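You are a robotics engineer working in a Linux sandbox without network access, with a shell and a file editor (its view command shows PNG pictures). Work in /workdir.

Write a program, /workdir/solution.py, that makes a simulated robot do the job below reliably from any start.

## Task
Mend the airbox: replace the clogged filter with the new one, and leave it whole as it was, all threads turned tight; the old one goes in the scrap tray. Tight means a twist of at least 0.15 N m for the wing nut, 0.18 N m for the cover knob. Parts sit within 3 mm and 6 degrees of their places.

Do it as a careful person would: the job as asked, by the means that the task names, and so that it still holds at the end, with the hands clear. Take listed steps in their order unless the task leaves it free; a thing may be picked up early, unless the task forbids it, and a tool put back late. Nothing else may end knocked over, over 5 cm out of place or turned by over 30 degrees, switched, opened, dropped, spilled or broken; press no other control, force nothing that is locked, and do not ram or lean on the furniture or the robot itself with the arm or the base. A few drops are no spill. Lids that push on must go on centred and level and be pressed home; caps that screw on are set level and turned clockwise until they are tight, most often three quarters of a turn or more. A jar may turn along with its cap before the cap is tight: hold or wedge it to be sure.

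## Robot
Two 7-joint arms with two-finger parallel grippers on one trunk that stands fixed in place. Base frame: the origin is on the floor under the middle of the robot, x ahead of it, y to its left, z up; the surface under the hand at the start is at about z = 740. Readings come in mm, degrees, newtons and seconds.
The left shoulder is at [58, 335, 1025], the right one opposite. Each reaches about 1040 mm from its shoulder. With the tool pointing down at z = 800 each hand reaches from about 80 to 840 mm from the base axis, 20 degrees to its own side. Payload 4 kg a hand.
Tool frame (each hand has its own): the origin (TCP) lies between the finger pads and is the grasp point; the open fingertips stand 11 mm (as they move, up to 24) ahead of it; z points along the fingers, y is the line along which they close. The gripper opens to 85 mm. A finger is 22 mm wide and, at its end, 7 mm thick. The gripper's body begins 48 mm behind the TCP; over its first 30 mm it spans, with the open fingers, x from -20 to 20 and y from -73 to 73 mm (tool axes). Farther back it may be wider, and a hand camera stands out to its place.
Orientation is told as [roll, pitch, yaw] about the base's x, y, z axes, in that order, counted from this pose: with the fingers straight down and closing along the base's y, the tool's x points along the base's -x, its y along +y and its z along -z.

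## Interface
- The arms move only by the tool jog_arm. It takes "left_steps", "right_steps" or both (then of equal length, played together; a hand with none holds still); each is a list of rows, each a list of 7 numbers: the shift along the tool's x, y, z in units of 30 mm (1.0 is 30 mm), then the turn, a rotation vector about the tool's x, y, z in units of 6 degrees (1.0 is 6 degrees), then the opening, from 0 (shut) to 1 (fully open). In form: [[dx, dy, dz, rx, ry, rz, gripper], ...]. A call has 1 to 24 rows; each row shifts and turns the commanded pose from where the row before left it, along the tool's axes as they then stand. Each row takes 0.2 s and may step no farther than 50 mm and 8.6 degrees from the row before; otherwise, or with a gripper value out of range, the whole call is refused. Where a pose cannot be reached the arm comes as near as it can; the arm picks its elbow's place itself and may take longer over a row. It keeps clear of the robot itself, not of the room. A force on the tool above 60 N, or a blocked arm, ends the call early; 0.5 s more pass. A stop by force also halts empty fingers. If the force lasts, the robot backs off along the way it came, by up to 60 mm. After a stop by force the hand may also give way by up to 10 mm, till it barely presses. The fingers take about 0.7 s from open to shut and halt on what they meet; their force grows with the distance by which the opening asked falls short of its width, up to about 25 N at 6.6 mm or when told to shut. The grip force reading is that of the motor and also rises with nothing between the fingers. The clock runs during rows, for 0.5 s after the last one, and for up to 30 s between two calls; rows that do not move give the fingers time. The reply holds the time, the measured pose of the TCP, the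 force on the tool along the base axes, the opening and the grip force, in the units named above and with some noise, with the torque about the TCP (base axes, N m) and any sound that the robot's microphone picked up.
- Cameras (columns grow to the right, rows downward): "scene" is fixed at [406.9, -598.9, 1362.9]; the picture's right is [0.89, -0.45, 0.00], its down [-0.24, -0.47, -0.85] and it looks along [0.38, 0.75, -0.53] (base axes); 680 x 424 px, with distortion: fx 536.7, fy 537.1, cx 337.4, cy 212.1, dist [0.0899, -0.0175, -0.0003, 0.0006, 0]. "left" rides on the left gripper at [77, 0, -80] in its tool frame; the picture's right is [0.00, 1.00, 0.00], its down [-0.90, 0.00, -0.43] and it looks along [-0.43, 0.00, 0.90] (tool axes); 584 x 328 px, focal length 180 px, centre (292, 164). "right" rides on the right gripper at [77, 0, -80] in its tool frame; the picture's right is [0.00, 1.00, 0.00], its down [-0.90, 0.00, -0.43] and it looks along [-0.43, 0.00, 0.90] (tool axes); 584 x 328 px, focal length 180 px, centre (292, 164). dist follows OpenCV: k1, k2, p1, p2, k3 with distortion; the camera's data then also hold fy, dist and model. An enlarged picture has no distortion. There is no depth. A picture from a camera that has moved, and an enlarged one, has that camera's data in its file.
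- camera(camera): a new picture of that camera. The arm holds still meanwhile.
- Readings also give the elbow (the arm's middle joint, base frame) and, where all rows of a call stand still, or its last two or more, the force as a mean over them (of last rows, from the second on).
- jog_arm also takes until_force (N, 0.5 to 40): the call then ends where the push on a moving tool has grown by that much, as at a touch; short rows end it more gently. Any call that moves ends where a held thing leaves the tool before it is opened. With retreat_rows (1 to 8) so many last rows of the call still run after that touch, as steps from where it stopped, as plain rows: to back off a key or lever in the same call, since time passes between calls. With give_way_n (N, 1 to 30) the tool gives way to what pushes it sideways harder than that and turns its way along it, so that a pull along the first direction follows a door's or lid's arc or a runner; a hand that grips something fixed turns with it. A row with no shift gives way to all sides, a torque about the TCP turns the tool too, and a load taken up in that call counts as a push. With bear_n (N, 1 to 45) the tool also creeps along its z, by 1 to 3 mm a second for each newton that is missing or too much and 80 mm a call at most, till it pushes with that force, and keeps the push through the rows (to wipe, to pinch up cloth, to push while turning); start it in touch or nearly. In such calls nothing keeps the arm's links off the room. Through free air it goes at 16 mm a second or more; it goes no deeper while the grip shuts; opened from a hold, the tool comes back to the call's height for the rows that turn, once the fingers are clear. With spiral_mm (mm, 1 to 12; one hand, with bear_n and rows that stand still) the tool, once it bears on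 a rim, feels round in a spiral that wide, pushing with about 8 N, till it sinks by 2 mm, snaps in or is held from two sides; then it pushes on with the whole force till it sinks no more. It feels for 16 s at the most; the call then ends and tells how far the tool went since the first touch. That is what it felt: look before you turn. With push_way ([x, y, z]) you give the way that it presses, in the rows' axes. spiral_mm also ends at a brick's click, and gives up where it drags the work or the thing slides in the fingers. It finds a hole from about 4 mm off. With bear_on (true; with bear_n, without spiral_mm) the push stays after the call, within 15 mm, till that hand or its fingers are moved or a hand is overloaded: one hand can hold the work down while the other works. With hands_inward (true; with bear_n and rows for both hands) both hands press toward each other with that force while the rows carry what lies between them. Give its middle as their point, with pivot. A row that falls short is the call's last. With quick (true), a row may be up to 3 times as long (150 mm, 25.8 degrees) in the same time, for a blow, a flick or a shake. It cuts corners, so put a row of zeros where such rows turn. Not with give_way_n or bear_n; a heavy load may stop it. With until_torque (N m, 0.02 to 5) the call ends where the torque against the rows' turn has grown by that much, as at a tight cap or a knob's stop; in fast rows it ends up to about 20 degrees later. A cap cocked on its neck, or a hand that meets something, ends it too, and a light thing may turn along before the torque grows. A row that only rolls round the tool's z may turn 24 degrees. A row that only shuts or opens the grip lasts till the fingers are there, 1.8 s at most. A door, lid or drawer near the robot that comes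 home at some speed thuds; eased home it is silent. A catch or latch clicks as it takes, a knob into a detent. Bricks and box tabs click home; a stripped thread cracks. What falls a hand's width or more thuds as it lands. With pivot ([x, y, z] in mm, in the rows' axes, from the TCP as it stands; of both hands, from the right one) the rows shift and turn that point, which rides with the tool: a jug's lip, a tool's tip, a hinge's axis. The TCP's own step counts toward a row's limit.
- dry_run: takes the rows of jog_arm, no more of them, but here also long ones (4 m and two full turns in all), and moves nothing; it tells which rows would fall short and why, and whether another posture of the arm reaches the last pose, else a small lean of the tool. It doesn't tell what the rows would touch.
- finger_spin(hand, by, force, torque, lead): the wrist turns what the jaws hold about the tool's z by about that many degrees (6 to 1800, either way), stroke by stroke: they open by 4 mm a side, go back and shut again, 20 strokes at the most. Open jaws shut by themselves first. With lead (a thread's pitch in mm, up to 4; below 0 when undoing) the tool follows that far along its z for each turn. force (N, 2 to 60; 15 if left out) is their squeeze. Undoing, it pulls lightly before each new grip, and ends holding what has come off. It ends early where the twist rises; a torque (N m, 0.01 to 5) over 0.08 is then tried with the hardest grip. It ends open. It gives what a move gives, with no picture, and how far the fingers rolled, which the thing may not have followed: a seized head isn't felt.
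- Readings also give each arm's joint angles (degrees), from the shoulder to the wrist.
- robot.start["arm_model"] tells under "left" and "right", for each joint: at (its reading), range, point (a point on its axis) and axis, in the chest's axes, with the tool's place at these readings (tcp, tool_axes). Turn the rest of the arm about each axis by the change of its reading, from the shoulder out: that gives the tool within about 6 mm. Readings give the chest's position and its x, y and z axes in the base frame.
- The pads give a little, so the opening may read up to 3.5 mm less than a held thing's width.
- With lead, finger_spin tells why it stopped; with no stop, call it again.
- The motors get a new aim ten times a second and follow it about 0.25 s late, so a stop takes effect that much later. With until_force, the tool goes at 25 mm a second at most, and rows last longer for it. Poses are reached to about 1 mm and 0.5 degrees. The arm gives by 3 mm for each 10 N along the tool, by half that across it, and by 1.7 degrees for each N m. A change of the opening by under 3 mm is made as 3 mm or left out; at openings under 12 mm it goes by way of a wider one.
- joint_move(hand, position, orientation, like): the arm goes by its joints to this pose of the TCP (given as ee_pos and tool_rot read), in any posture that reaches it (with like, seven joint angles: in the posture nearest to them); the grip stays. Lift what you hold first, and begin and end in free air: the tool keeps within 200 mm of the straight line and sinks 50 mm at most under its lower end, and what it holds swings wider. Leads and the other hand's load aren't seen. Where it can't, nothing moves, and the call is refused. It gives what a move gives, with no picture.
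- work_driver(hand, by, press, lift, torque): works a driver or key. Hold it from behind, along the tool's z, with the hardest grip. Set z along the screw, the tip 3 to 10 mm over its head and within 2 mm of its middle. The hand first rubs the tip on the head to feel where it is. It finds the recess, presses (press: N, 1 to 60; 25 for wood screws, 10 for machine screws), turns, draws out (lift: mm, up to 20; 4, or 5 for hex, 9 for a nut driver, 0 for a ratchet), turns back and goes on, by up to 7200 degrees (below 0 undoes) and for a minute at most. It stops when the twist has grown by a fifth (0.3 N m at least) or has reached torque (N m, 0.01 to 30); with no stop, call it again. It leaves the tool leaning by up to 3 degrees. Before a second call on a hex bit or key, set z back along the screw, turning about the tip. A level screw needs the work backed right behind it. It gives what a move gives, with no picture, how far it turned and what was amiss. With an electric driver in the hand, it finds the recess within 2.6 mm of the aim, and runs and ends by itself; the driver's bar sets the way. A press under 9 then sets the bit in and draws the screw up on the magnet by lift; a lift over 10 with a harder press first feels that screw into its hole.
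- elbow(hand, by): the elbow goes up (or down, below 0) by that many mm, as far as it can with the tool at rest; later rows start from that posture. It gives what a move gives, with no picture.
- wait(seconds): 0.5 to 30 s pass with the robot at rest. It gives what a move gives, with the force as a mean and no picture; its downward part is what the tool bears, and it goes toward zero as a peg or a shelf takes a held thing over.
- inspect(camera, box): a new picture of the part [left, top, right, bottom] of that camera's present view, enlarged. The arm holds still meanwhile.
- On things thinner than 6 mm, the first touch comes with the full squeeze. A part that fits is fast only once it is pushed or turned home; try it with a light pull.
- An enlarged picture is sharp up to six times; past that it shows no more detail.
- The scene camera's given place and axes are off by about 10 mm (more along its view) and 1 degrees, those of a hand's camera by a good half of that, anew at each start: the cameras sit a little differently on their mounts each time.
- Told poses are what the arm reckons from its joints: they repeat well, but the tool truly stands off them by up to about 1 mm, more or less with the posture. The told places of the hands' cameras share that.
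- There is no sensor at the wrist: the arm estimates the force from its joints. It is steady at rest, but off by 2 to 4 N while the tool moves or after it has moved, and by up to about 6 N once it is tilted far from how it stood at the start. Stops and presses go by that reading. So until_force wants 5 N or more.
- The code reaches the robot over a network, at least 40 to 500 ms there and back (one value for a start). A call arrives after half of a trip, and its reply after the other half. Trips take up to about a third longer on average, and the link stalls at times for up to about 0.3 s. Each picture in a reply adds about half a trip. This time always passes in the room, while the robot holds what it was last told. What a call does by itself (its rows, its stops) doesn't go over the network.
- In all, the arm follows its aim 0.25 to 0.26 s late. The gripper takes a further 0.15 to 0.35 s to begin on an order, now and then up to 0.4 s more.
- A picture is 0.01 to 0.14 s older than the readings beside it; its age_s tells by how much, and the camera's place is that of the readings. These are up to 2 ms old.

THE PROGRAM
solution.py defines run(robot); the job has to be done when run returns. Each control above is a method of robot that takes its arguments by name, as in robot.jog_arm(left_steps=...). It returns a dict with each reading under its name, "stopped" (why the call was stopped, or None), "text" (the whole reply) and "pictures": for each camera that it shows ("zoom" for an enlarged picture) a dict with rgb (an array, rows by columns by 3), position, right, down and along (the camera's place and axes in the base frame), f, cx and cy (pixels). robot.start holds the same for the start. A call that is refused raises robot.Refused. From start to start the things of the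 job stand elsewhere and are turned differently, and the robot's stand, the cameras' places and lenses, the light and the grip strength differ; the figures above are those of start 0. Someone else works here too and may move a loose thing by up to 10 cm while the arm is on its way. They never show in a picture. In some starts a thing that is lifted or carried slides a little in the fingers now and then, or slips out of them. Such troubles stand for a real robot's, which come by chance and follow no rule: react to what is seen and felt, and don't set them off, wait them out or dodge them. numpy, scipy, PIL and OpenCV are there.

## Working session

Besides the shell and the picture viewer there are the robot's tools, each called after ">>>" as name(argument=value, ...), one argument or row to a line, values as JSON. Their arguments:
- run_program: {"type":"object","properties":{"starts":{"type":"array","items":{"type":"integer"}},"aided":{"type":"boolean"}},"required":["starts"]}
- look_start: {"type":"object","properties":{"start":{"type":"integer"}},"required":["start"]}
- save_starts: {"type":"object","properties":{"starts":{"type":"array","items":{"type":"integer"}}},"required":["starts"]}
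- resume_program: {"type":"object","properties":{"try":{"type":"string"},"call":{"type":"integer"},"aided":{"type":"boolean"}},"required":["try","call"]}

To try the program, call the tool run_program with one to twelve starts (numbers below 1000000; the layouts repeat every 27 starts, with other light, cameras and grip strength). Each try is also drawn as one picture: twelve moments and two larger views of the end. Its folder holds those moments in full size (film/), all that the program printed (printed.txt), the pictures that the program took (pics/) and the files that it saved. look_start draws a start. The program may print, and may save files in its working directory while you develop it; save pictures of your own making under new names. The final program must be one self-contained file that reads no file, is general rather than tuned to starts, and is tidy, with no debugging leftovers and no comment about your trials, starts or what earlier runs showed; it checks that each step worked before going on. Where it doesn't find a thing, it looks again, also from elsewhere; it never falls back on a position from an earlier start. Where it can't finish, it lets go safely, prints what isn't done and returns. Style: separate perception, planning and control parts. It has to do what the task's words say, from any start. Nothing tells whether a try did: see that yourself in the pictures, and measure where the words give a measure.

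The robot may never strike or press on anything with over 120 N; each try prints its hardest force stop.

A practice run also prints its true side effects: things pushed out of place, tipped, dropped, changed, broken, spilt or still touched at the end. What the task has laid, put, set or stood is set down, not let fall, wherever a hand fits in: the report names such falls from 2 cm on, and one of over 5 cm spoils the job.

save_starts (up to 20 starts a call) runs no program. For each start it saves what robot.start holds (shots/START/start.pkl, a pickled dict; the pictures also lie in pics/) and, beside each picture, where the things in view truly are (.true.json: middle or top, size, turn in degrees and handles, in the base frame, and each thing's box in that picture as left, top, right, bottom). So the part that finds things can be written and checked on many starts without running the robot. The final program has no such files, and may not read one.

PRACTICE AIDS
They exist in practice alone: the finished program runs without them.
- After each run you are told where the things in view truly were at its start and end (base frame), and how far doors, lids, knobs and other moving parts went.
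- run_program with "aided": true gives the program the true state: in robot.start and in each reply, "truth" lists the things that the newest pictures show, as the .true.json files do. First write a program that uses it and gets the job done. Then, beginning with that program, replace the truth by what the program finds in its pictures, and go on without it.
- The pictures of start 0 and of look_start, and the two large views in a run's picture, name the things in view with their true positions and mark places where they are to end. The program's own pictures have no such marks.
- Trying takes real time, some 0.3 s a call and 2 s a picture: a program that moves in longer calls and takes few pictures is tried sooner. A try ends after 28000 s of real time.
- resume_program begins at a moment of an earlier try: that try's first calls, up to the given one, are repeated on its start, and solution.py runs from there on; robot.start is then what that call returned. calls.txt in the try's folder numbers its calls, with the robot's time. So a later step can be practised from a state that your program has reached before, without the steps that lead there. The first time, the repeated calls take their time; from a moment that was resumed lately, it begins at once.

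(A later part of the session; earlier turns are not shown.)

```bash
cd /workdir/dev && cat p2_perception.py
```

```text
# ======================================================================================================================
# Perception
# ======================================================================================================================

# Bounds on log(red / green), log(green / blue) and log(brightness), less those of the table top.
COLOURS = {'wood': ((-0.08, 0.30), (-0.14, 0.28), (-1.10, 0.60)),
           'red': ((0.34, 2.00), (-0.60, 0.25), (-2.50, 0.50)),
           'rust': ((-0.02, 0.45), (-0.40, -0.03), (-2.20, 0.00)),
           'olive': ((-0.35, -0.08), (-0.14, 0.25), (-1.00, 0.40)),
           'black': ((-0.35, 0.15), (-0.60, -0.10), (-3.00, -0.25)),
           'rubber': ((-0.35, -0.02), (-0.60, -0.15), (-3.00, -0.65))}
SURE = 0.55                 # the share of a part's edges that has to show for it to count as seen

# How far a part is likely to be from where it is expected: shifts along, and turns about, its x, y and z.
STANDING = np.array([50, 50, 0.02, 0.01, 0.01, 90])
ANY_HEIGHT = np.array([50, 50, 10, 0.01, 0.01, 90])
LOOSE = np.array([10, 10, 10, 15, 15, 15])
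HELD = np.array([1.5, 0.1, 0.5, 0.05, 0.7, 0.3])

# The same for a camera on its mount: shifts along its own axes, turns about those of the hand. A turn about the
# fingers can't be told from a turn of the part under them, and is taken as none.
CAMERA_ERROR = np.array([4, 4, 8, 0.7, 0.7, 0.001])
CAMERA_MOUNT = frame([-76.9, 0, 80.2], turn([0, -25.5, 0]) @ [[0, 1, 0], [1, 0, 0], [0, 0, -1]])


def tints_of(rgb):
    logs = np.log(cv2.blur(rgb.astype(np.float32), (2, 2)) + 8)
    return np.dstack([logs[..., 0] - logs[..., 1], logs[..., 1] - logs[..., 2], logs.mean(axis=2)])


def table_tint(rgb):
    """The tint of the table top in a wide picture; it stands in for a white balance."""
    tints = tints_of(rgb).reshape(-1, 3)
    warm = tints[(tints[:, 0] > 0.08) & (tints[:, 1] > 0.18) & (tints[:, 2] > 4.0)]
    return np.median(warm if len(warm) else tints, axis=0)


def camera_pose(picture):
    left, _, right = np.linalg.svd(np.column_stack([picture['right'], picture['down'], picture['along']]))
    return frame(picture['position'], left @ right)


def pixels_at(image, places):
    places = places.astype(np.float32)
    return cv2.remap(image, places[..., 0], places[..., 1], cv2.INTER_LINEAR, borderMode=cv2.BORDER_REPLICATE)


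class View:
    """A picture from a hand's camera, with the poses of that camera and of its hand."""

    def __init__(self, picture, error, table, opening):
        self.rgb, self.focal = np.asarray(picture['rgb']), picture['f']
        self.centre = np.array([picture['cx'], picture['cy']]) - 0.5
        self.told = camera_pose(picture)
        self.camera = self.told @ error
        self.hand = self.told @ inverse(CAMERA_MOUNT)
        self.table = table
        self.fingers = [planes_of(apply(self.hand, solid)) for solid in finger_solids(opening)]
        self.directions = {}

    @cached_property
    def logs(self):
        return np.log(self.rgb.astype(np.float32) + 15)

    @cached_property
    def smooth(self):
        return cv2.GaussianBlur(self.logs, (0, 0), 0.8)

    @cached_property
    def grain(self):
        return float(np.median(np.linalg.norm(np.diff(self.smooth, axis=1), axis=2)))

    @cached_property
    def tints(self):
        return tints_of(self.rgb) - self.table

    def project(self, points, camera=None):
        local = apply(inverse(self.camera if camera is None else camera), points)
        return local[..., :2] / np.maximum(local[..., 2:], 1.0) * self.focal + self.centre

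    def scale(self, point):
        """Pixels for each mm at this point."""
        return self.focal / max(apply(inverse(self.camera), point)[2], 20.0)

    def shows(self, points, solids=()):
        """Which points lie in the picture, hidden neither by the fingers nor by these solids."""
        places = self.project(points)
        shown = ((places > 3) & (places < np.array(self.rgb.shape[1::-1]) - 4)).all(axis=1)
        for planes in (*self.fingers, *solids):
            shown[shown] = ~hidden_by(planes, points[shown], self.camera[:3, 3])
        return shown

    def has_colour(self, points, colour):
        low, high = np.array(COLOURS[colour]).T
        places = np.clip(self.project(points).round(), 0, np.array(self.rgb.shape[1::-1]) - 1).astype(int)
        tints = self.tints[places[..., 1], places[..., 0]]
        return ((tints > low) & (tints < high)).all(axis=-1)

    def edge_directions(self, blur):
        """For each pixel, cosine and sine of twice the angle across its edge; near zero where there is none."""
        if blur not in self.directions:
            image = cv2.GaussianBlur(self.logs, (0, 0), blur)
            dy, dx = np.gradient(image, axis=(0, 1))
            xx, yy, xy = (dx * dx).sum(axis=2), (dy * dy).sum(axis=2), (dx * dy).sum(axis=2)
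            strength = xx + yy + 4 * np.median(xx + yy) + (0.025 / blur) ** 2
            self.directions[blur] = np.dstack([(xx - yy) / strength, 2 * xy / strength]).astype(np.float32)
        return self.directions[blur]


@dataclass
class Sighting:
    """A part's pose in a view, and the edges in the picture that bear it out."""
    view: View
    part: Part
    pose: np.ndarray
    points: np.ndarray      # on the part's edges, in its own frame
    pixels: np.ndarray      # where they were found
    across: np.ndarray      # the way across each edge in the picture
    share: float            # of the edges that should show, how many lie where they should

    def misses(self, pose, camera=None):
        return ((self.view.project(apply(pose, self.points), camera) - self.pixels) * self.across).sum(axis=1)


def edges_in_view(view, part, pose, others):
    """The part's edge points that show at this pose, where they show, and the ways along and across them.

    There are none if too much of the part is hidden to tell it by.
    """
    eye = apply(inverse(pose), view.camera[:3, 3])
    points, tangents = part.edges_from(eye)
    shown = ~np.any([hidden_by(planes, points, eye) for planes in part.planes], axis=0)
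    facing = shown.sum()
    shown[shown] = view.shows(apply(pose, points[shown]), others)
    shown &= shown.sum() > 0.5 * facing
    places = view.project(apply(pose, points[shown]))
    along = view.project(apply(pose, points[shown] + 0.3 * tangents[shown])) - places
    along /= np.maximum(np.linalg.norm(along, axis=1, keepdims=True), 1e-9)
    return points[shown], places, along, along[:, ::-1] * [-1, 1]


def balanced(scores, across):
    """The mean score of the edges that run the main way or of those that cross them, whichever is less."""
    weights = (across @ np.linalg.eigh(across.T @ across)[1]) ** 2
    return (scores @ weights / (weights.sum(axis=0) + 2)).min(axis=-1)


def match_edges(view, part, pose, others, reach):
    """Look across each of the part's edges, so many pixels either way, for an edge in the picture."""
    points, places, along, across = edges_in_view(view, part, pose, others)
    if not len(points):
        return Sighting(view, part, pose, points, places, across, 0.0)
    offsets = np.arange(-reach - 2, reach + 2.01, 0.5)
    lines = places[:, None] + offsets[None, :, None] * across[:, None]
    strips = [pixels_at(view.smooth, lines + shift * along[:, None]) for shift in (-1.5, 0, 1.5)]
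    profile = sum(strips) / 3
    slope = np.linalg.norm(profile[:, 2:] - profile[:, :-2], axis=2)
    sideways = np.linalg.norm(strips[2] - strips[0], axis=2)[:, 1:-1] / 3
    offsets = offsets[1:-1]
    peaks = (slope == ndimage.maximum_filter1d(slope, 7, axis=1)) & (np.abs(offsets) <= reach)
    peaks &= (slope > max(0.02, 2.0 * view.grain)) & (sideways < 0.6 * slope)
    merit = peaks * np.sqrt(slope) * np.exp(-(offsets / reach) ** 2)
    found = np.flatnonzero(merit.max(axis=1) > 0)
    best = merit[found].argmax(axis=1)
    before, top, after = (slope[found, best + step] for step in (-1, 0, 1))
    offset = offsets[best] + 0.25 * (before - after) / (before - 2 * top + after - 1e-9)
    tolerance = max(1.0, 0.02 * part.radius * view.scale(pose[:3, 3]))
    hits = np.isin(np.arange(len(points)), found[np.abs(offset) < tolerance])
    return Sighting(view, part, pose, points[found], places[found] + offset[:, None] * across[found], across[found],
                    float(balanced(hits, across)))


def solve(misses, start, spreads, noise, worth):
    """Robust least squares: the values, most likely within their spreads of zero, that make the misses small.

    The misses along an edge share their errors, so all of them together count for no more than their worth.
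    """
    values = np.array(start, float)
    for _ in range(6):
        now = misses(values)
        slopes = np.column_stack([(misses(values + step) - now) / 1e-3 for step in 1e-3 * np.eye(len(values))])
        weights = worth / len(now) / (1 + (now / noise) ** 2)
        doubts = 1 / (spreads ** 2 + values ** 2 / 3)
        normal = slopes.T @ (slopes * weights[:, None]) + np.diag(doubts)
        values -= np.linalg.solve(normal, slopes.T @ (weights * now) + doubts * values)
    return values


def search_step(view, part, pose):
    return max(part.radius / 20, 1.2 / view.scale(pose[:3, 3]))


def fit(view, part, guess, start, spreads, others=()):
    """Draw the part's edges onto those of the picture, from a start that is nearly right."""
    scale = view.scale(start[:3, 3])
    step = search_step(view, part, start) * scale
    worth = 12 / max(0.5, 0.12 * scale) ** 2
    values = steps_of(inverse(guess) @ start)
    for reach in (2.5 * step, 1.6 * step, step, 0.6 * step, 0):
        reach = max(round(reach), 2)
        sighting = match_edges(view, part, guess @ nudge(values), others, reach)
        if len(sighting.points) < 12:
            return sighting
        values = solve(lambda v: sighting.misses(guess @ nudge(v)), values, spreads, max(0.5, reach / 5), worth)
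    return match_edges(view, part, guess @ nudge(values), others, 2)


def placements(view, part, poses, radius, others, stride=1):
    """Slide the part's outline over the picture from each of these poses; gives (merit, pose) of each best place."""
    step = stride * search_step(view, part, poses[0])
    marks = np.arange(-(radius // step), radius // step + 1) * step
    shifts = np.array([(x, y, 0.0) for x in marks for y in marks if math.hypot(x, y) <= radius])
    directions = view.edge_directions(max(1, round(0.6 * step * view.scale(poses[0][:3, 3]))))
    found = []
    for pose in poses:
        points, _, _, across = edges_in_view(view, part, pose, others)
        if not len(points):
            continue
        points, across = points[::2], across[::2]
        wanted = np.column_stack([across[:, 0] ** 2 - across[:, 1] ** 2, 2 * across[:, 0] * across[:, 1]])
        seen = pixels_at(directions, view.project(apply(pose, points)[None] + shifts[:, None]))
        merit = balanced((seen * wanted).sum(axis=2), across)
        found.append((merit.max(), moved(pose, *shifts[merit.argmax()])))
    return found


def best_apart(found, count, apart):
    """The best few of some (merit, pose), no two of them within this distance and 15 degrees."""
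    kept = []
    for merit, pose in sorted(found, key=lambda item: -item[0]):
        changes = [steps_of(inverse(other) @ pose) for _, other in kept]
        if all(length(change[:3]) > apart or (apart < 10 and length(change[3:]) > 15) for change in changes):
            kept.append((merit, pose))
        if len(kept) == count:
            break
    return kept


def colour_share(view, part, pose, others=()):
    """How much of the part, near the rims of its top and its underside, has the part's colour."""
    if part.colour is None:
        return 1.0
    rim = along_line(part.lines[0], 4)[0]
    points = apply(pose, np.vstack([rim * share for share in ([0.8, 0.8, 1], [1, 1, 0.94], [0.8, 0.8, 0])]))
    shown = view.shows(points, [*part.planes_at(pose), *others])
    return float(view.has_colour(points[shown], part.colour).mean()) if shown.any() else 0.0


def underside_shows(view, part, pose):
    """From -1 to 1, how much the end at this pose looks like the plate's rubber, or like the knob's hole."""
    ring, middle = apply(pose, circle(13 if part is PLATE else 7.5, 0)), apply(pose, circle(1.2, 0))
    eye = apply(inverse(pose), view.camera[:3, 3])
    if -eye[2] < (0.35 if part is PLATE else 0.6) * length(eye) or view.shows(np.vstack([ring, middle])).mean() < 0.9:
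        return 0.0
    if part is PLATE:
        return 2 * float(view.has_colour(ring, 'rubber').mean()) - 1
    bright, dark = (np.median(pixels_at(view.smooth, view.project(points[None]))) for points in (ring, middle))
    return float(np.clip((bright - dark) / 0.4 - 1, -1, 1))


def upside_down(part, pose, views):
    """Whether a part whose two ends are much alike is better told the other way up; a filter has no set top."""
    if part in (PLATE, KNOB):
        return sum(underside_shows(view, part, part.turned_over(pose)) - underside_shows(view, part, pose)
                   for view in views) > 0
    return part in FILTERS and tilt_of(pose) > 90


def fits_near(view, part, guess, radius, spreads, others, within):
    """The likeliest poses of the part near the guess, the best first."""
    within = min(within, part.period / 2)
    found = []
    for dz in (0, -7, 7) if spreads[2] > 0.3 else (0,):
        poses = [moved(guess, dz=dz) @ nudge([0, 0, 0, 0, 0, angle]) for angle in np.arange(-within, within + 0.1, 6.0)]
        found += best_apart(placements(view, part, poses, radius, others), 2, 3.0)
    sightings = [fit(view, part, guess, start, spreads, others) for _, start in found]
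    return sorted(sightings, key=lambda sighting: -sighting.share)


def believable(sighting, others):
    return sighting.share >= SURE and colour_share(sighting.view, sighting.part, sighting.pose, others) > 0.25


def locate(view, part, guess, radius, spreads, others=(), within=90.0):
    """The part near the guess in a close view, or None."""
    sightings = fits_near(view, part, guess, radius, spreads, others, within)
    return sightings[0] if sightings and believable(sightings[0], others) else None


def attitudes(part, rest):
    """The part lying in one way, turned all round in steps of 12 degrees."""
    period = (part.period or 1) if rest in (UPRIGHT, INVERTED) else 360
    return [turn([0, 0, yaw]) @ turn(rest) for yaw in np.arange(0, period, 12)]


def likely_spots(view, part, spots, others):
    """Those spots near which something with sharp edges, and of the part's colour, shows."""
    patch = np.vstack([circle(share * part.radius, part.height / 2)[::2] for share in (0.3, 0.6, 0.9, 1.2)])
    spots = spots[view.shows(spots + part.middle * 2, others)]
    if not len(spots):
        return spots
    points = spots[:, None] + patch
    likely = np.linalg.norm(pixels_at(view.edge_directions(1), view.project(points)), axis=2).max(axis=1) > 0.5
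    if part.colour:
        likely &= view.has_colour(points, part.colour).mean(axis=1) > 0.08
    return spots[likely]


def candidates(view, part, spots, rests, others):
    """How the part may lie near any of these spots, each a point on a level, as (merit, pose)."""
    found = []
    for spot, rest in itertools.product(likely_spots(view, part, spots, others), rests):
        poses = [part.laid(rotation, spot[:2], spot[2]) for rotation in attitudes(part, rest)]
        found += best_apart(placements(view, part, poses, part.radius / 2 + 10, others, 2), 1, 3.0)
    return [(merit * min(1.0, 2 * colour_share(view, part, pose, others)), pose)
            for merit, pose in best_apart(found, 60, 3.0)]


def rocked(view, part, pose, others):
    """Tip and turn a candidate in small steps for as long as it fits the picture better."""
    turns = [np.zeros(3), *(8 * np.eye(3)), *(-8 * np.eye(3))]
    best = (-1.0, pose)
    for _ in range(6):
        place, foot = part.place_at(best[1]), part.foot_at(best[1])
        poses = [part.laid(turn(vector) @ best[1][:3, :3], place, foot) for vector in turns]
        better = max([best, *placements(view, part, poses, part.radius / 5, others)], key=lambda item: item[0])
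        if better[0] < best[0] + 0.003:
            break
        best = better
    return best[1]


def reconcile(sightings, poses, spreads, camera_spreads):
    """From several sightings of parts that stood still: the camera's error, their poses, and the usual miss."""
    parts = list(poses)

    def placed(values, part):
        return poses[part] @ nudge(values[6 + 6 * parts.index(part):][:6])

    def error(values):
        return frame(values[:3], turn(values[3:6] @ CAMERA_MOUNT[:3, :3]))

    def misses(values):
        return np.concatenate([s.misses(placed(values, s.part), s.view.camera @ error(values)) for s in sightings])

    spreads = np.concatenate([camera_spreads, *[spreads] * len(parts)])
    values = np.zeros(len(spreads))
    for noise in (20, 4, 1, 0.6):
        values = solve(misses, values, spreads, noise, 100 * len(sightings))
    return error(values), {part: placed(values, part) for part in parts}, float(np.median(np.abs(misses(values))))
```

```bash
cd /workdir/dev && cat p3_planning.py
```

```text
# ======================================================================================================================
# Planning
# ======================================================================================================================

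WRIST = 310.0               # from the TCP up to the middle of the wrist
STRETCH = 722.0             # the farthest that the wrist may be from the shoulder
FOLD = 310.0                # the nearest
MAX_LEAN = 60.0             # of the hand from the upright
UPRIGHT_REACH = 690.0       # how far from the shoulder the hand can work without leaning
MAX_ROLL = 130.0            # how far the hand may turn from the middle of its last joint's range
WING_GAP = 23.0             # the opening at which the fingertips stand on the wings of the nut
WORK_WIDTH = 1280.0         # of the part of the table that is used, with the airbox in its middle
CELL = 5.0
GRID_CORNER = np.array([0.0, -1000.0])
GRID = np.stack(np.meshgrid(np.arange(240), np.arange(400), indexing='ij'), axis=-1) * CELL + GRID_CORNER


class Reach:
    """What one arm can do with its hand pointing down."""

    def __init__(self, shoulder):
        self.shoulder = shoulder

    def distance(self, xy):
        return np.linalg.norm(np.asarray(xy) - self.shoulder[:2], axis=-1)

    def yaw_for(self, xy, roll):
        """The hand's yaw here at which its last joint stands so far from the middle of its range."""
        return bearing(xy - self.shoulder[:2]) + 180 + roll

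    def roll(self, hand):
        return wrap(yaw_of(hand) - self.yaw_for(xy_of(hand), 0))

    def stretch(self, hand):
        return length(apply(hand, [0, 0, WRIST]) - self.shoulder)

    def suits(self, hand):
        return abs(self.roll(hand)) <= MAX_ROLL and FOLD < self.stretch(hand) < STRETCH

    def leaned(self, hand):
        """The pose, leaned about the TCP toward the shoulder if the wrist would be out of reach."""
        outward = heading(bearing(xy_of(hand) - self.shoulder[:2]))
        lean = turn([0.25 * outward[1], -0.25 * outward[0], 0])
        for _ in range(160):
            if self.stretch(hand) <= STRETCH:
                break
            hand = frame(hand[:3, 3], lean @ hand[:3, :3])
        return hand

    def line(self, start, roll, goal, step):
        """Poses on the straight way from the start, where the wrist has this roll; it never turns past its stop."""
        yaws = self.yaw_for(xy_of(start), roll), self.yaw_for(xy_of(goal), self.roll(goal))
        leans = [Rotation.from_matrix(pose[:3, :3] @ turn([0, 0, -yaw])).as_rotvec(degrees=True)
                 for pose, yaw in zip((start, goal), yaws)]
        count = max(1, math.ceil(length(goal[:3, 3] - start[:3, 3]) / step),
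                    math.ceil(math.hypot(yaws[1] - yaws[0], length(leans[1] - leans[0])) / 7.5))
        return [self.leaned(frame(start[:3, 3] + share * (goal[:3, 3] - start[:3, 3]),
                                  turn(leans[0] + share * (leans[1] - leans[0]))
                                  @ turn([0, 0, yaws[0] + share * (yaws[1] - yaws[0])])))
                for share in np.arange(1, count + 1) / count]


def hand_points(opening):
    """Points on the underside of the hand, its camera and its wrist, in the hand's frame."""
    tip = fingertip(opening)
    fingers = [(x, side * (opening / 2 + y), tip + z) for side in (-1, 1) for x in (-11.5, 11.5)
               for y, z in ((0, 0), (9, 0), (15, 25), (34, 35))]
    body = [(x, y, 48) for x in (-22, 22) for y in np.linspace(-75, 75, 9)]
    camera = [(x, y, 60) for x in (-98, -80, -62) for y in (-18, 0, 18)]
    return np.vstack([fingers, body, camera, circle(45, 70), *(circle(68, z) for z in np.arange(76, WRIST + 50, 40))])


def hull_points(part):
    """Points that cover a part's underside and its corners, in its own frame."""
    outline = part.corners[ConvexHull(part.corners[:, :2]).vertices, :2]
    rim = along_line(lifted(outline, 0), 12)[0]
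    return np.vstack([rim * share for share in (1, 0.7, 0.35)] + [np.zeros((1, 3)), part.corners])


def cells_of(xy):
    return np.clip(np.round((xy - GRID_CORNER) / CELL), 0, np.array(GRID.shape[:2]) - 1).astype(np.int32)


def values_at(grid, points):
    cells = cells_of(np.asarray(points)[..., :2])
    return grid[cells[..., 0], cells[..., 1]]


def clearance(mask):
    """For each cell, how far it is to the nearest one outside the mask."""
    return ndimage.distance_transform_edt(mask) * CELL


class Table:
    """A map of the table: where it is bare, where the known things stand, and what else stands on it."""

    def __init__(self):
        self.poses = {}
        self.bare = np.zeros(GRID.shape[:2], bool)
        self.strange = np.zeros(GRID.shape[:2])
        self.from_edge = np.zeros(GRID.shape[:2])
        self.from_lanes = np.full(GRID.shape[:2], np.inf)
        self.passage = np.full(2, np.inf)       # the place at which one hand leaves a part for the other

    def survey(self, views):
        """The table's front edge runs along the airbox. What is behind it, and neither wood nor known, may be tall."""
        points = lifted(GRID.reshape(-1, 2), TABLE)
        wood = sum(view.shows(points) & view.has_colour(points, 'wood') for view in views).reshape(GRID.shape[:2]) > 0
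        wood = ndimage.binary_opening(ndimage.binary_closing(wood), iterations=2)
        labels, _ = ndimage.label(wood | (clearance(self.known_heights() == 0) <= 25))
        joined = labels == values_at(labels, xy_of(self.poses[BASE]))
        along, back, _ = apply(inverse(self.poses[BASE]), points).T.reshape(3, *GRID.shape[:2])
        edge = np.median([back[joined & (np.abs(along - x) < 10)].min(initial=0) for x in range(-300, 301, 50)])
        behind_edge = back > edge
        self.bare = joined & behind_edge & (np.abs(along) < WORK_WIDTH / 2)
        strange = ndimage.binary_opening(behind_edge & ~self.bare, iterations=2)
        self.strange = np.where(strange, np.minimum(20 + 2.5 * clearance(strange), 270), 0)
        self.from_edge = clearance(behind_edge)

    def keep_free(self, start, goal):
        """Note a lane along which a filter is to be carried."""
        lane = np.zeros(GRID.shape[:2], bool)
        lane[tuple(cells_of(np.linspace(start, goal, 200)).T)] = True
        self.from_lanes = np.minimum(self.from_lanes, clearance(~lane))

    def known_heights(self, without=None):
        heights = np.zeros(GRID.shape[:2])
        for part, pose in self.poses.items():
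            for solid in part.solids if part is not without else ():
                corners = apply(pose, solid)
                covered = np.zeros(heights.shape, np.uint8)
                cv2.fillConvexPoly(covered, cv2.convexHull(cells_of(corners[:, :2])[:, ::-1].copy()), 1)
                heights = np.maximum(heights, covered * (corners[:, 2].max() - TABLE))
        return heights

    def tops(self, without=None, margin=10):
        """The z of the tallest thing within the margin of each cell; far below the table where there is none."""
        heights = np.maximum(self.known_heights(without), self.strange)
        heights = ndimage.maximum_filter(heights, 1 + 2 * round(margin / CELL))
        return np.where(heights > 0, TABLE + heights, 0.0)

    def room(self, without=None):
        """For each cell, how far the table is bare and free all round it."""
        return clearance(self.bare & (self.tops(without) == 0))

    def spots(self, part, centre, radius):
        """A raster of points round a centre, on whatever level a part could lie there."""
        spacing = 0.7 * part.radius + 14
        marks = np.arange(-(radius // spacing), radius // spacing + 1) * spacing
        places = np.array([(x, y) for x in marks for y in marks if math.hypot(x, y) <= radius]) + centre
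        return np.column_stack([places, TABLE + values_at(ndimage.grey_opening(self.known_heights(), 3), places)])

    def block(self, xy, radius, z):
        """Note something unknown that the hand has felt."""
        self.strange = np.maximum(self.strange, (np.linalg.norm(GRID - xy, axis=2) < radius) * (z - TABLE))

    def solids(self, without=None):
        """The known things, as they hide another one from a camera."""
        things = [part for part in self.poses if part not in (without, TRAY)]
        if self.on_stud(without):
            things = [part for part in things if not self.on_stud(part)]
        return [planes for part in things for planes in part.planes_at(self.poses[part])] + self.stud_planes()

    def has_room_for(self, part, pose):
        """Whether a part can be at this pose: not sunk into the table or into another thing."""
        inside = apply(pose, part.middle + (part.corners - part.middle) * [0.85, 0.85, 0.5])
        depths = [depth_in(planes, inside) for thing, place in self.poses.items() if thing is not part
                  for planes in thing.planes_at(place)]
        return (np.max([TABLE - inside[:, 2], *depths], axis=0) > 5).mean() < 0.15

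    def stud_planes(self):
        return BASE.planes_at(self.poses[BASE])[-1:] if BASE in self.poses else []

    def on_stud(self, part):
        return {part, BASE} <= set(self.poses) and length(xy_of(self.poses[part]) - xy_of(self.poses[BASE])) < 12

    def in_passage(self, part, xy):
        return np.linalg.norm(xy - self.passage, axis=-1) < part.radius + 80

    def in_tray(self, part):
        corners = apply(inverse(self.poses[TRAY]) @ self.poses[part], part.solids[0])
        return bool((np.abs(corners[:, :2]) < [80, 65]).all() and corners[:, 2].min() < 12)


def overlap(tops, points):
    """How far these points would have to rise to pass over everything."""
    return float((values_at(tops, points) - points[:, 2]).max())


def best_grasp(tops, reach, part, pose):
    """Of the ways to hold a part at this pose, the one with the most room; gives (cost, hand pose)."""
    options = []
    points = hand_points(part.opening)
    for angle in np.arange(0, 360, part.period or 30):
        hand = pose @ nudge([0, 0, part.grip, 0, 0, angle])
        roll = abs(reach.roll(hand))
        if roll <= MAX_ROLL:
            crowding = max(0.0, overlap(tops, apply(reach.leaned(hand), points)) + 10)
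            options.append((crowding + roll / 100, hand))
    return min(options, key=lambda option: option[0])


def stance(part, held, points):
    """How a hand that holds a part so had best put it down on a level at z = 0; gives (cost, the part's pose).

    It should be nearly upright, even if the fingertips then keep it a few mm off the level.
    """
    axis = np.cross(held[:3, 2] - [0.02, 0, 0], [0, 0, 1])
    options = [(np.inf, None)]
    for lean in np.linspace(min(tilt_of(held), MAX_LEAN), 0, 16):
        pose = part.laid(turn(axis * lean / max(length(axis), 1e-9)) @ held[:3, :3], np.zeros(2), 0)
        heights = apply(pose @ inverse(held), points)[:, 2]
        gap = max(0.0, 1 - heights.min())
        if gap < 9 and heights[points[:, 2] > 30].min() + gap > 6:
            options.append((tilt_of(pose) ** 2 / 70 + gap, moved(pose, dz=gap)))
    return min(options, key=lambda option: option[0])


def pinch_poses(part, pose):
    """Hand poses round each of a part's pinches, with its point 12 mm up the pads; gives (cost, width, hand).

    Where a pinch is a little aslant, the jaws may also close on the level.
    """
    for point, span in part.pinches:
        span = pose[:3, :3] @ span
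        slant = float(abs(span[2])) / length(span)
        ways = [(0.0, span)] * (slant < 0.7) + [(40 * slant, span * [1, 1, 0])] * (0.05 < slant < 0.45)
        for (cost, half), sign in itertools.product(ways, (-1, 1)):
            width, closing = 2 * length(half), sign * half / length(half)
            sideways = np.array([closing[1], -closing[0], 0]) / length(closing[:2])
            over = frame(apply(pose, point), np.column_stack([sideways, closing, np.cross(sideways, closing)]))
            for lean, x in itertools.product(np.arange(-52.5, 53, 7.5), (-7, 0, 7)):
                hand = over @ nudge([0, 0, 0, 0, lean, 0]) @ nudge([x, 0, -fingertip(width) - 12, 0, 0, 0])
                yield cost + abs(x) / 2 + width / 2, width, hand


def pinches(table, reach, part, pose):
    """Ways to take a part however it lies and to stand it up, the best first; each is (width, hand, stance)."""
    tops = np.maximum(table.tops(without=part, margin=5), TABLE)
    body = np.vstack([hull_points(part), *(points for points, _ in part.samples)])
    options = []
    for cost, width, hand in pinch_poses(part, pose):
        opening = min(width + 12, FULL_OPENING)
        points = np.vstack([hand_points(width), hand_points(opening)])
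        shallow = np.clip((overlap(tops, apply(hand, points)) + 0.7) / hand[2, 2], 0, 9)
        hand = hand @ nudge([0, 0, shallow, 0, 0, 0])
        crowding = max(0.0, overlap(tops, apply(hand, points)))
        held = inverse(hand) @ pose
        if not reach.suits(hand) or apply(hand, points)[:, 2].min() < TABLE:
            continue
        if any(depth_in(planes_of(solid), apply(held, body)).max() > 0 for solid in finger_solids(opening)):
            continue
        stance_cost, standing = stance(part, held, points)
        if standing is not None:
            leans = tilt_of(hand) + tilt_of(standing @ inverse(held))
            cost += stance_cost + 0.2 * leans + 8 * crowding + shallow ** 2 / 5 + abs(reach.roll(hand)) / 30
            options.append((cost, width, hand, standing))
    return [option[1:] for option in sorted(options, key=lambda option: option[0])]


def wing_press(table, reach, pose):
    """The hand's pose with its fingertips on the wings of the nut, which lies on its side; None if there's no room."""
    way, tops = bearing(pose[:2, 2]), table.tops(without=NUT, margin=5)
    hands = [level_pose(xy_of(pose) + 23 * heading(way), NUT.foot_at(pose) + 2 - fingertip(WING_GAP), way + angle)
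             for angle in (0, 180)]
    hands = [hand for hand in hands if reach.suits(hand) and overlap(tops, apply(hand, hand_points(WING_GAP))) < 2]
    return min(hands, key=lambda hand: abs(reach.roll(hand)), default=None)


def free_spots(table, part, reaches, near):
    """Places on the bare table for a part, within reach of these arms and off the lanes if may be; the best first."""
    room = table.room(without=part)
    for margin, farthest in ((35, 650), (20, 650), (10, UPRIGHT_REACH)):
        usable = (room > part.radius + margin) & (table.from_edge > part.radius + 20 + margin)
        for reach in reaches:
            usable &= (reach.distance(GRID) > 340) & (reach.distance(GRID) < farthest)
        if len(reaches) == 1 and margin > 10:
            usable &= ~table.in_passage(part, GRID)
        spots = GRID[::3, ::3][usable[::3, ::3]]
        costs = (np.linalg.norm(spots - near, axis=1) - 1.5 * np.minimum(values_at(room, spots), part.radius + 60)
                 - np.minimum(values_at(table.from_edge, spots), 130))
        if part in STACK:
            costs += 3 * np.maximum(part.radius + 60 - values_at(table.from_lanes, spots), 0)
        yield from spots[np.argsort(costs)[:150]]
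    raise Trouble(f'there is no room on the table for the {part.name}')


def free_place(table, part, reaches, near):
    """A level pose on the bare table for a part, where each of these arms has room to take it again."""
    tops = table.tops(without=part)
    for spot in free_spots(table, part, reaches, near):
        for roll in (0, 45, -45, 90):
            pose = level_pose(spot, TABLE, reaches[0].yaw_for(spot, roll))
            if all(best_grasp(tops, reach, part, pose)[0] < 1.3 for reach in reaches):
                return pose


def standing_places(table, reach, part, standing, held, points):
    """Hand poses, the best first, that put a held part down on the bare table in this stance.

    The hand leans across the arm's way, so that it can lean as far the other way if the part has to be taken again.
    """
    tops, shoulder = table.tops(), reach.shoulder[:2]
    for spot in free_spots(table, part, [reach], shoulder + 520 * heading(bearing(xy_of(table.poses[BASE]) - shoulder))):
        outward = heading(bearing(spot - shoulder))
        hands = [level_pose(spot, TABLE, yaw) @ standing @ inverse(held) for yaw in range(0, 360, 15)]
        hands = [hand for hand in hands if reach.suits(hand) and overlap(tops, apply(hand, points)) < -10]
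        yield from sorted(hands, key=lambda hand: abs(hand[:2, 2] @ outward) + abs(reach.roll(hand)) / 400)[:3]


def lowest_z(tops, hand, points):
    """The lowest z at which these points of the hand, or of its load, pass over everything."""
    return hand[2, 3] + overlap(tops, apply(hand, points)) + 8


def route(tops, reach, start, roll, goal, points):
    """The corners of a way for the hand: straight if that is clear, else up, over and down."""
    if all(lowest_z(tops, pose, points) <= pose[2, 3] for pose in reach.line(start, roll, goal, 10)):
        return [goal]
    z = min(start[2, 3], goal[2, 3])
    level = reach.line(at_height(start, z), roll, at_height(goal, z), 10)
    z = min(max(z, *(lowest_z(tops, pose, points) for pose in level)), TABLE + 320)
    corners = [at_height(start, z)] if z > start[2, 3] + 1 else []
    return corners + ([at_height(goal, z)] if z > goal[2, 3] + 1 else []) + [goal]


def turning_point(table, reach, part, start, goal):
    """The place between two others by way of which a carried part stays longest over the bare table."""
    cramped = table.room() < part.radius + 10

    def cost(spot):
        return (1 + 3 * values_at(cramped, along_line(np.array([start, spot, goal, spot]), 10)[0])).sum()

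    spots = GRID[::6, ::6].reshape(-1, 2)
    spots = spots[(np.linalg.norm(spots - (start + goal) / 2, axis=1) < 200)
                  & (reach.distance(spots) > 320) & (reach.distance(spots) < UPRIGHT_REACH)]
    return min([(start + goal) / 2, *spots], key=cost)


def low_route(table, reach, part, start, goal, points):
    """The corners of a way for a hand with a load, which should never be higher over the table than it has to be."""
    tops = np.maximum(table.tops(), TABLE + 15)
    spot = turning_point(table, reach, part, xy_of(start), xy_of(goal))
    z = min(start[2, 3], goal[2, 3])
    middle = level_pose(spot, z, reach.yaw_for(spot, (reach.roll(start) + reach.roll(goal)) / 2))
    poses = [start, *reach.line(at_height(start, z), reach.roll(start), middle, 20),
             *reach.line(middle, reach.roll(middle), at_height(goal, z), 20)]
    heights = ndimage.maximum_filter1d([min(lowest_z(tops, pose, points), TABLE + 320) for pose in poses], 3)
    heights[0], heights[-1] = max(heights[0], start[2, 3]), max(heights[-1], goal[2, 3])
    return [at_height(pose, height) for pose, height in zip(poses, heights)] + [goal]
```

```bash
cd /workdir/dev && cat p4_control.py
```

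```text
# ======================================================================================================================
# Control
# ======================================================================================================================

TO_TOOL = np.array([-1 / 30, 1 / 30, -1 / 30, -1 / 6, 1 / 6, -1 / 6])   # from steps in the hand's frame to a row


def stopping_point(aims, point):
    """The pose on a straight way through these aims that is abreast of a point."""
    way = aims[-1][:3, 3] - aims[0][:3, 3]
    nearest = min(aims, key=lambda aim: length(aim[:3, 3] - point))
    return moved(nearest, *(way * ((point - nearest[:3, 3]) @ way) / max(way @ way, 1e-6)))


class Arm:
    """One arm with its gripper and its camera."""

    def __init__(self, robot, side, readings):
        self.robot, self.side, self.readings = robot, side, readings
        self.sign = 1 if side == 'left' else -1
        self.reach = Reach(np.array(readings['chest position']) + [58, 335 * self.sign, 0])
        self.opening = FULL_OPENING
        self.load = None                # the part that it holds
        self.held = np.eye(4)           # that part's pose in the hand's frame
        self.span = 0.0                 # and its width between the pads
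        self.offsets = []               # of the hand's place by its camera from its place by the readings
        self.camera_error = np.eye(4)
        self.tint = None
        view = self.wide_view()
        self.tint, self.focal, self.size = table_tint(view.rgb), view.focal, np.array(view.rgb.shape[1::-1])
        self.aim = self.pose            # where it has been told to be

    # ---- Readings ----------------------------------------------------------------------------------------------------

    def reading(self, name):
        return self.readings[f'{self.side}_{name}']

    @property
    def pose(self):
        return frame(self.reading('ee_pos') + np.median(self.offsets, axis=0),
                     Rotation.from_euler('xyz', self.reading('tool_rot'), degrees=True).as_matrix())

    @property
    def load_pose(self):
        return self.pose @ self.held

    @property
    def load_height(self):
        return self.load_pose[2, 3] - TABLE

    @property
    def points(self):
        """Points on the underside of the hand and of its load, in the hand's frame."""
        return np.vstack([hand_points(self.width), *([apply(self.held, hull_points(self.load))] if self.load else [])])

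    @property
    def roll(self):
        """How far the hand is turned from the middle of its range; the last joint tells which way round."""
        joint = -self.sign * self.reading('joint angles')[6]
        return joint + wrap(self.reach.roll(self.aim) - joint)

    @property
    def wound_up(self):
        """Whether the shoulder is turned so far round that it may come to a stop, or the wrist has flipped over."""
        joints = self.reading('joint angles')
        return max(abs(joints[0]), abs(joints[2]), abs(joints[4])) > 105 or joints[5] < -30

    @property
    def width(self):
        return self.reading('gripper_width')

    @property
    def twist(self):
        """The torque about the upright against a clockwise turn; it has to be read at rest."""
        return self.reading('moment')[2]

    def wide_view(self):
        return self.view_of(self.robot.camera(camera=self.side)['pictures'][self.side])

    def sharp_view(self):
        """The middle of the wide view, pieced together from four enlarged pictures."""
        wide, high = map(int, self.size * 3 // 8)
        left, top = int(self.size[0]) // 2 - wide, int(self.size[1]) // 11
        tiles = [[self.robot.inspect(camera=self.side, box=[x, y, x + wide, y + high])['pictures']['zoom']
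                  for x in (left, left + wide)] for y in (top, top + high)]
        return self.view_of({**tiles[0][0], 'rgb': np.vstack([np.hstack([t['rgb'] for t in row]) for row in tiles])})

    def close_view(self, point, radius):
        """An enlarged picture of what lies within this radius of a point."""
        local = apply(inverse(self.pose @ CAMERA_MOUNT @ self.camera_error), point)
        depth = max(local[2], 30.0)
        half = np.clip(self.focal * radius / depth / self.size[1], 1 / 12, 1 / 2) * self.size
        middle = np.clip(self.size / 2 + self.focal * local[:2] / depth, half, self.size - half)
        box = [int(round(edge)) for edge in (*(middle - half), *(middle + half))]
        return self.view_of(self.robot.inspect(camera=self.side, box=box)['pictures']['zoom'])

    def view_of(self, picture):
        view = View(picture, self.camera_error, self.tint, self.width)
        self.offsets.append(np.clip(view.hand[:3, 3] - self.reading('ee_pos'), -2, 2))
        return view

    # ---- Moves; each tells whether a touch ended it ------------------------------------------------------------------

    def rows_for(self, steps):
        return {f'{self.side}_steps': [[*map(float, step * TO_TOOL), self.opening / FULL_OPENING] for step in steps]}

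    def can_reach(self, goal):
        """Whether the hand gets to this pose from above, with some lean to spare."""
        lean = Rotation.from_matrix(goal[:3, :3] @ turn([0, 0, -yaw_of(goal)])).as_rotvec(degrees=True)
        above = frame(goal[:3, 3] + [0, 0, 40], turn(0.08 * lean) @ goal[:3, :3])
        way = [*self.reach.line(self.aim, self.roll, upright(above), 100),
               *self.reach.line(upright(above), self.reach.roll(above), above, 100)]
        poses = [self.aim, *way[::-3][::-1], goal]
        steps = [steps_of(inverse(before) @ after) for before, after in zip(poses, poses[1:])]
        return 'fall short' not in self.robot.dry_run(**self.rows_for(steps))['text']

    def send(self, steps, rest=0, **options):
        """Play steps, given in the hand's frame, and some rows of rest."""
        steps = [*steps, *np.zeros((rest, 6))]
        for first in range(0, len(steps), 24):
            reply = self.robot.jog_arm(**self.rows_for(steps[first:first + 24]), **options)
            self.readings.update(reply)
            aims = list(itertools.accumulate(map(nudge, steps[first:first + 24]), np.matmul, initial=self.aim))
            self.aim = aims[-1]
            if reply['stopped'] and 'until_force' in options:
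                self.aim = stopping_point(aims, self.pose[:3, 3])
            elif reply['stopped'] or 'bear_n' in options or 'out of reach' in reply['text']:
                self.aim = self.pose
            if self.load and self.width < self.span - 6:
                raise Mishap(self.load, 'left the fingers')
            if reply['stopped']:
                return True
        return False

    def take_stock(self):
        """In free air the hand is where it was told to be. Where the readings say otherwise, go by them and tell so."""
        off = steps_of(inverse(self.aim) @ self.pose)
        astray = length(off[:3]) > 3.5 or length(off[3:]) > 0.9
        if astray:
            self.aim = self.pose
        return astray

    def play(self, poses, **options):
        """Go through these poses, a row for each; a turn that is too much for one row gets several."""
        steps = []
        for before, after in zip([self.aim, *poses], poses):
            step = steps_of(inverse(before) @ after)
            count = 1 if length(step[:5]) < 1e-6 else math.ceil(length(step[3:]) / 8.4) or 1
            between = [before @ nudge(step * row / count) for row in range(count + 1)]
            steps += [steps_of(inverse(a) @ b) for a, b in zip(between, between[1:])]
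        return self.send(steps, **options)

    def move(self, goal, step=35.0, **options):
        return self.play(self.reach.line(self.aim, self.roll, goal, step), **options)

    def follow(self, corners, step):
        poses, roll = [self.aim], self.roll
        for corner in corners:
            if length(steps_of(inverse(poses[-1]) @ corner)) > 0.5:
                poses += self.reach.line(poses[-1], roll, corner, step)
                roll = self.reach.roll(corner)
        return self.play(poses[1:])

    def shift(self, dz, step=20.0, **options):
        return self.move(moved(self.aim, dz=dz), step, **options)

    def unwind(self):
        """Bring the arm into its plain posture, elbow up, while the hand stays in its place, in free air."""
        xy, roll = xy_of(self.pose), float(np.clip(self.reach.roll(self.pose), -160, 160))
        plain = [-bearing(xy - self.reach.shoulder[:2]) * self.sign, 25, 0, 80, 0, 80, -roll * self.sign]
        self.readings.update(self.robot.joint_move(hand=self.side, position=self.reading('ee_pos'), like=plain,
                                                   orientation=[0, 0, wrap(self.reach.yaw_for(xy, roll))]))
        self.aim = self.pose

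    def spun(self, angle, rate):
        """The poses of a turn about the hand's own axis, anticlockwise from above, by so many degrees a row."""
        count = max(1, math.ceil(abs(angle) / rate))
        return [self.aim @ nudge([0, 0, 0, 0, 0, angle * row / count]) for row in range(1, count + 1)]

    def settle(self, goal, within, point=(0, 0, 0)):
        """Trim the hand's position until this point of it is where it would be at the goal."""
        self.aim = moved(self.aim, *(0.3 * (self.pose - self.aim)[:3, 3]))
        for _ in range(4):
            miss = apply(self.reach.leaned(goal), point) - apply(self.pose, point)
            if length(miss[:2]) < within and abs(miss[2]) < 1.0:
                break
            self.move(moved(self.aim, *(0.6 * miss)), rest=1)
        if length(miss) > 5:
            raise Trouble(f'the {self.side} arm cannot get to where it is needed')

    def lower(self, height, step):
        """Lower the held part to this height over the table; tells whether it came to rest on something before."""
        while self.load_height > height + 0.5:
            before = self.load_height
            if not self.shift(TABLE + height - (self.aim @ self.held)[2, 3], step, until_force=7):
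                return self.load_height > height + 3
            if before - self.load_height < 1.0:
                return True
        return False

    # ---- The grip ----------------------------------------------------------------------------------------------------

    def open(self, opening):
        self.load = None
        if abs(opening - self.opening) > 1:
            self.opening = opening
            self.send([], rest=2)

    def shut_on(self, part, span):
        self.opening, self.span = 0.0, span
        self.send([], rest=2)
        if not -4.5 < self.width - span < 2.0:
            raise Mishap(part, 'was missed by the fingers')
        self.load = part
```

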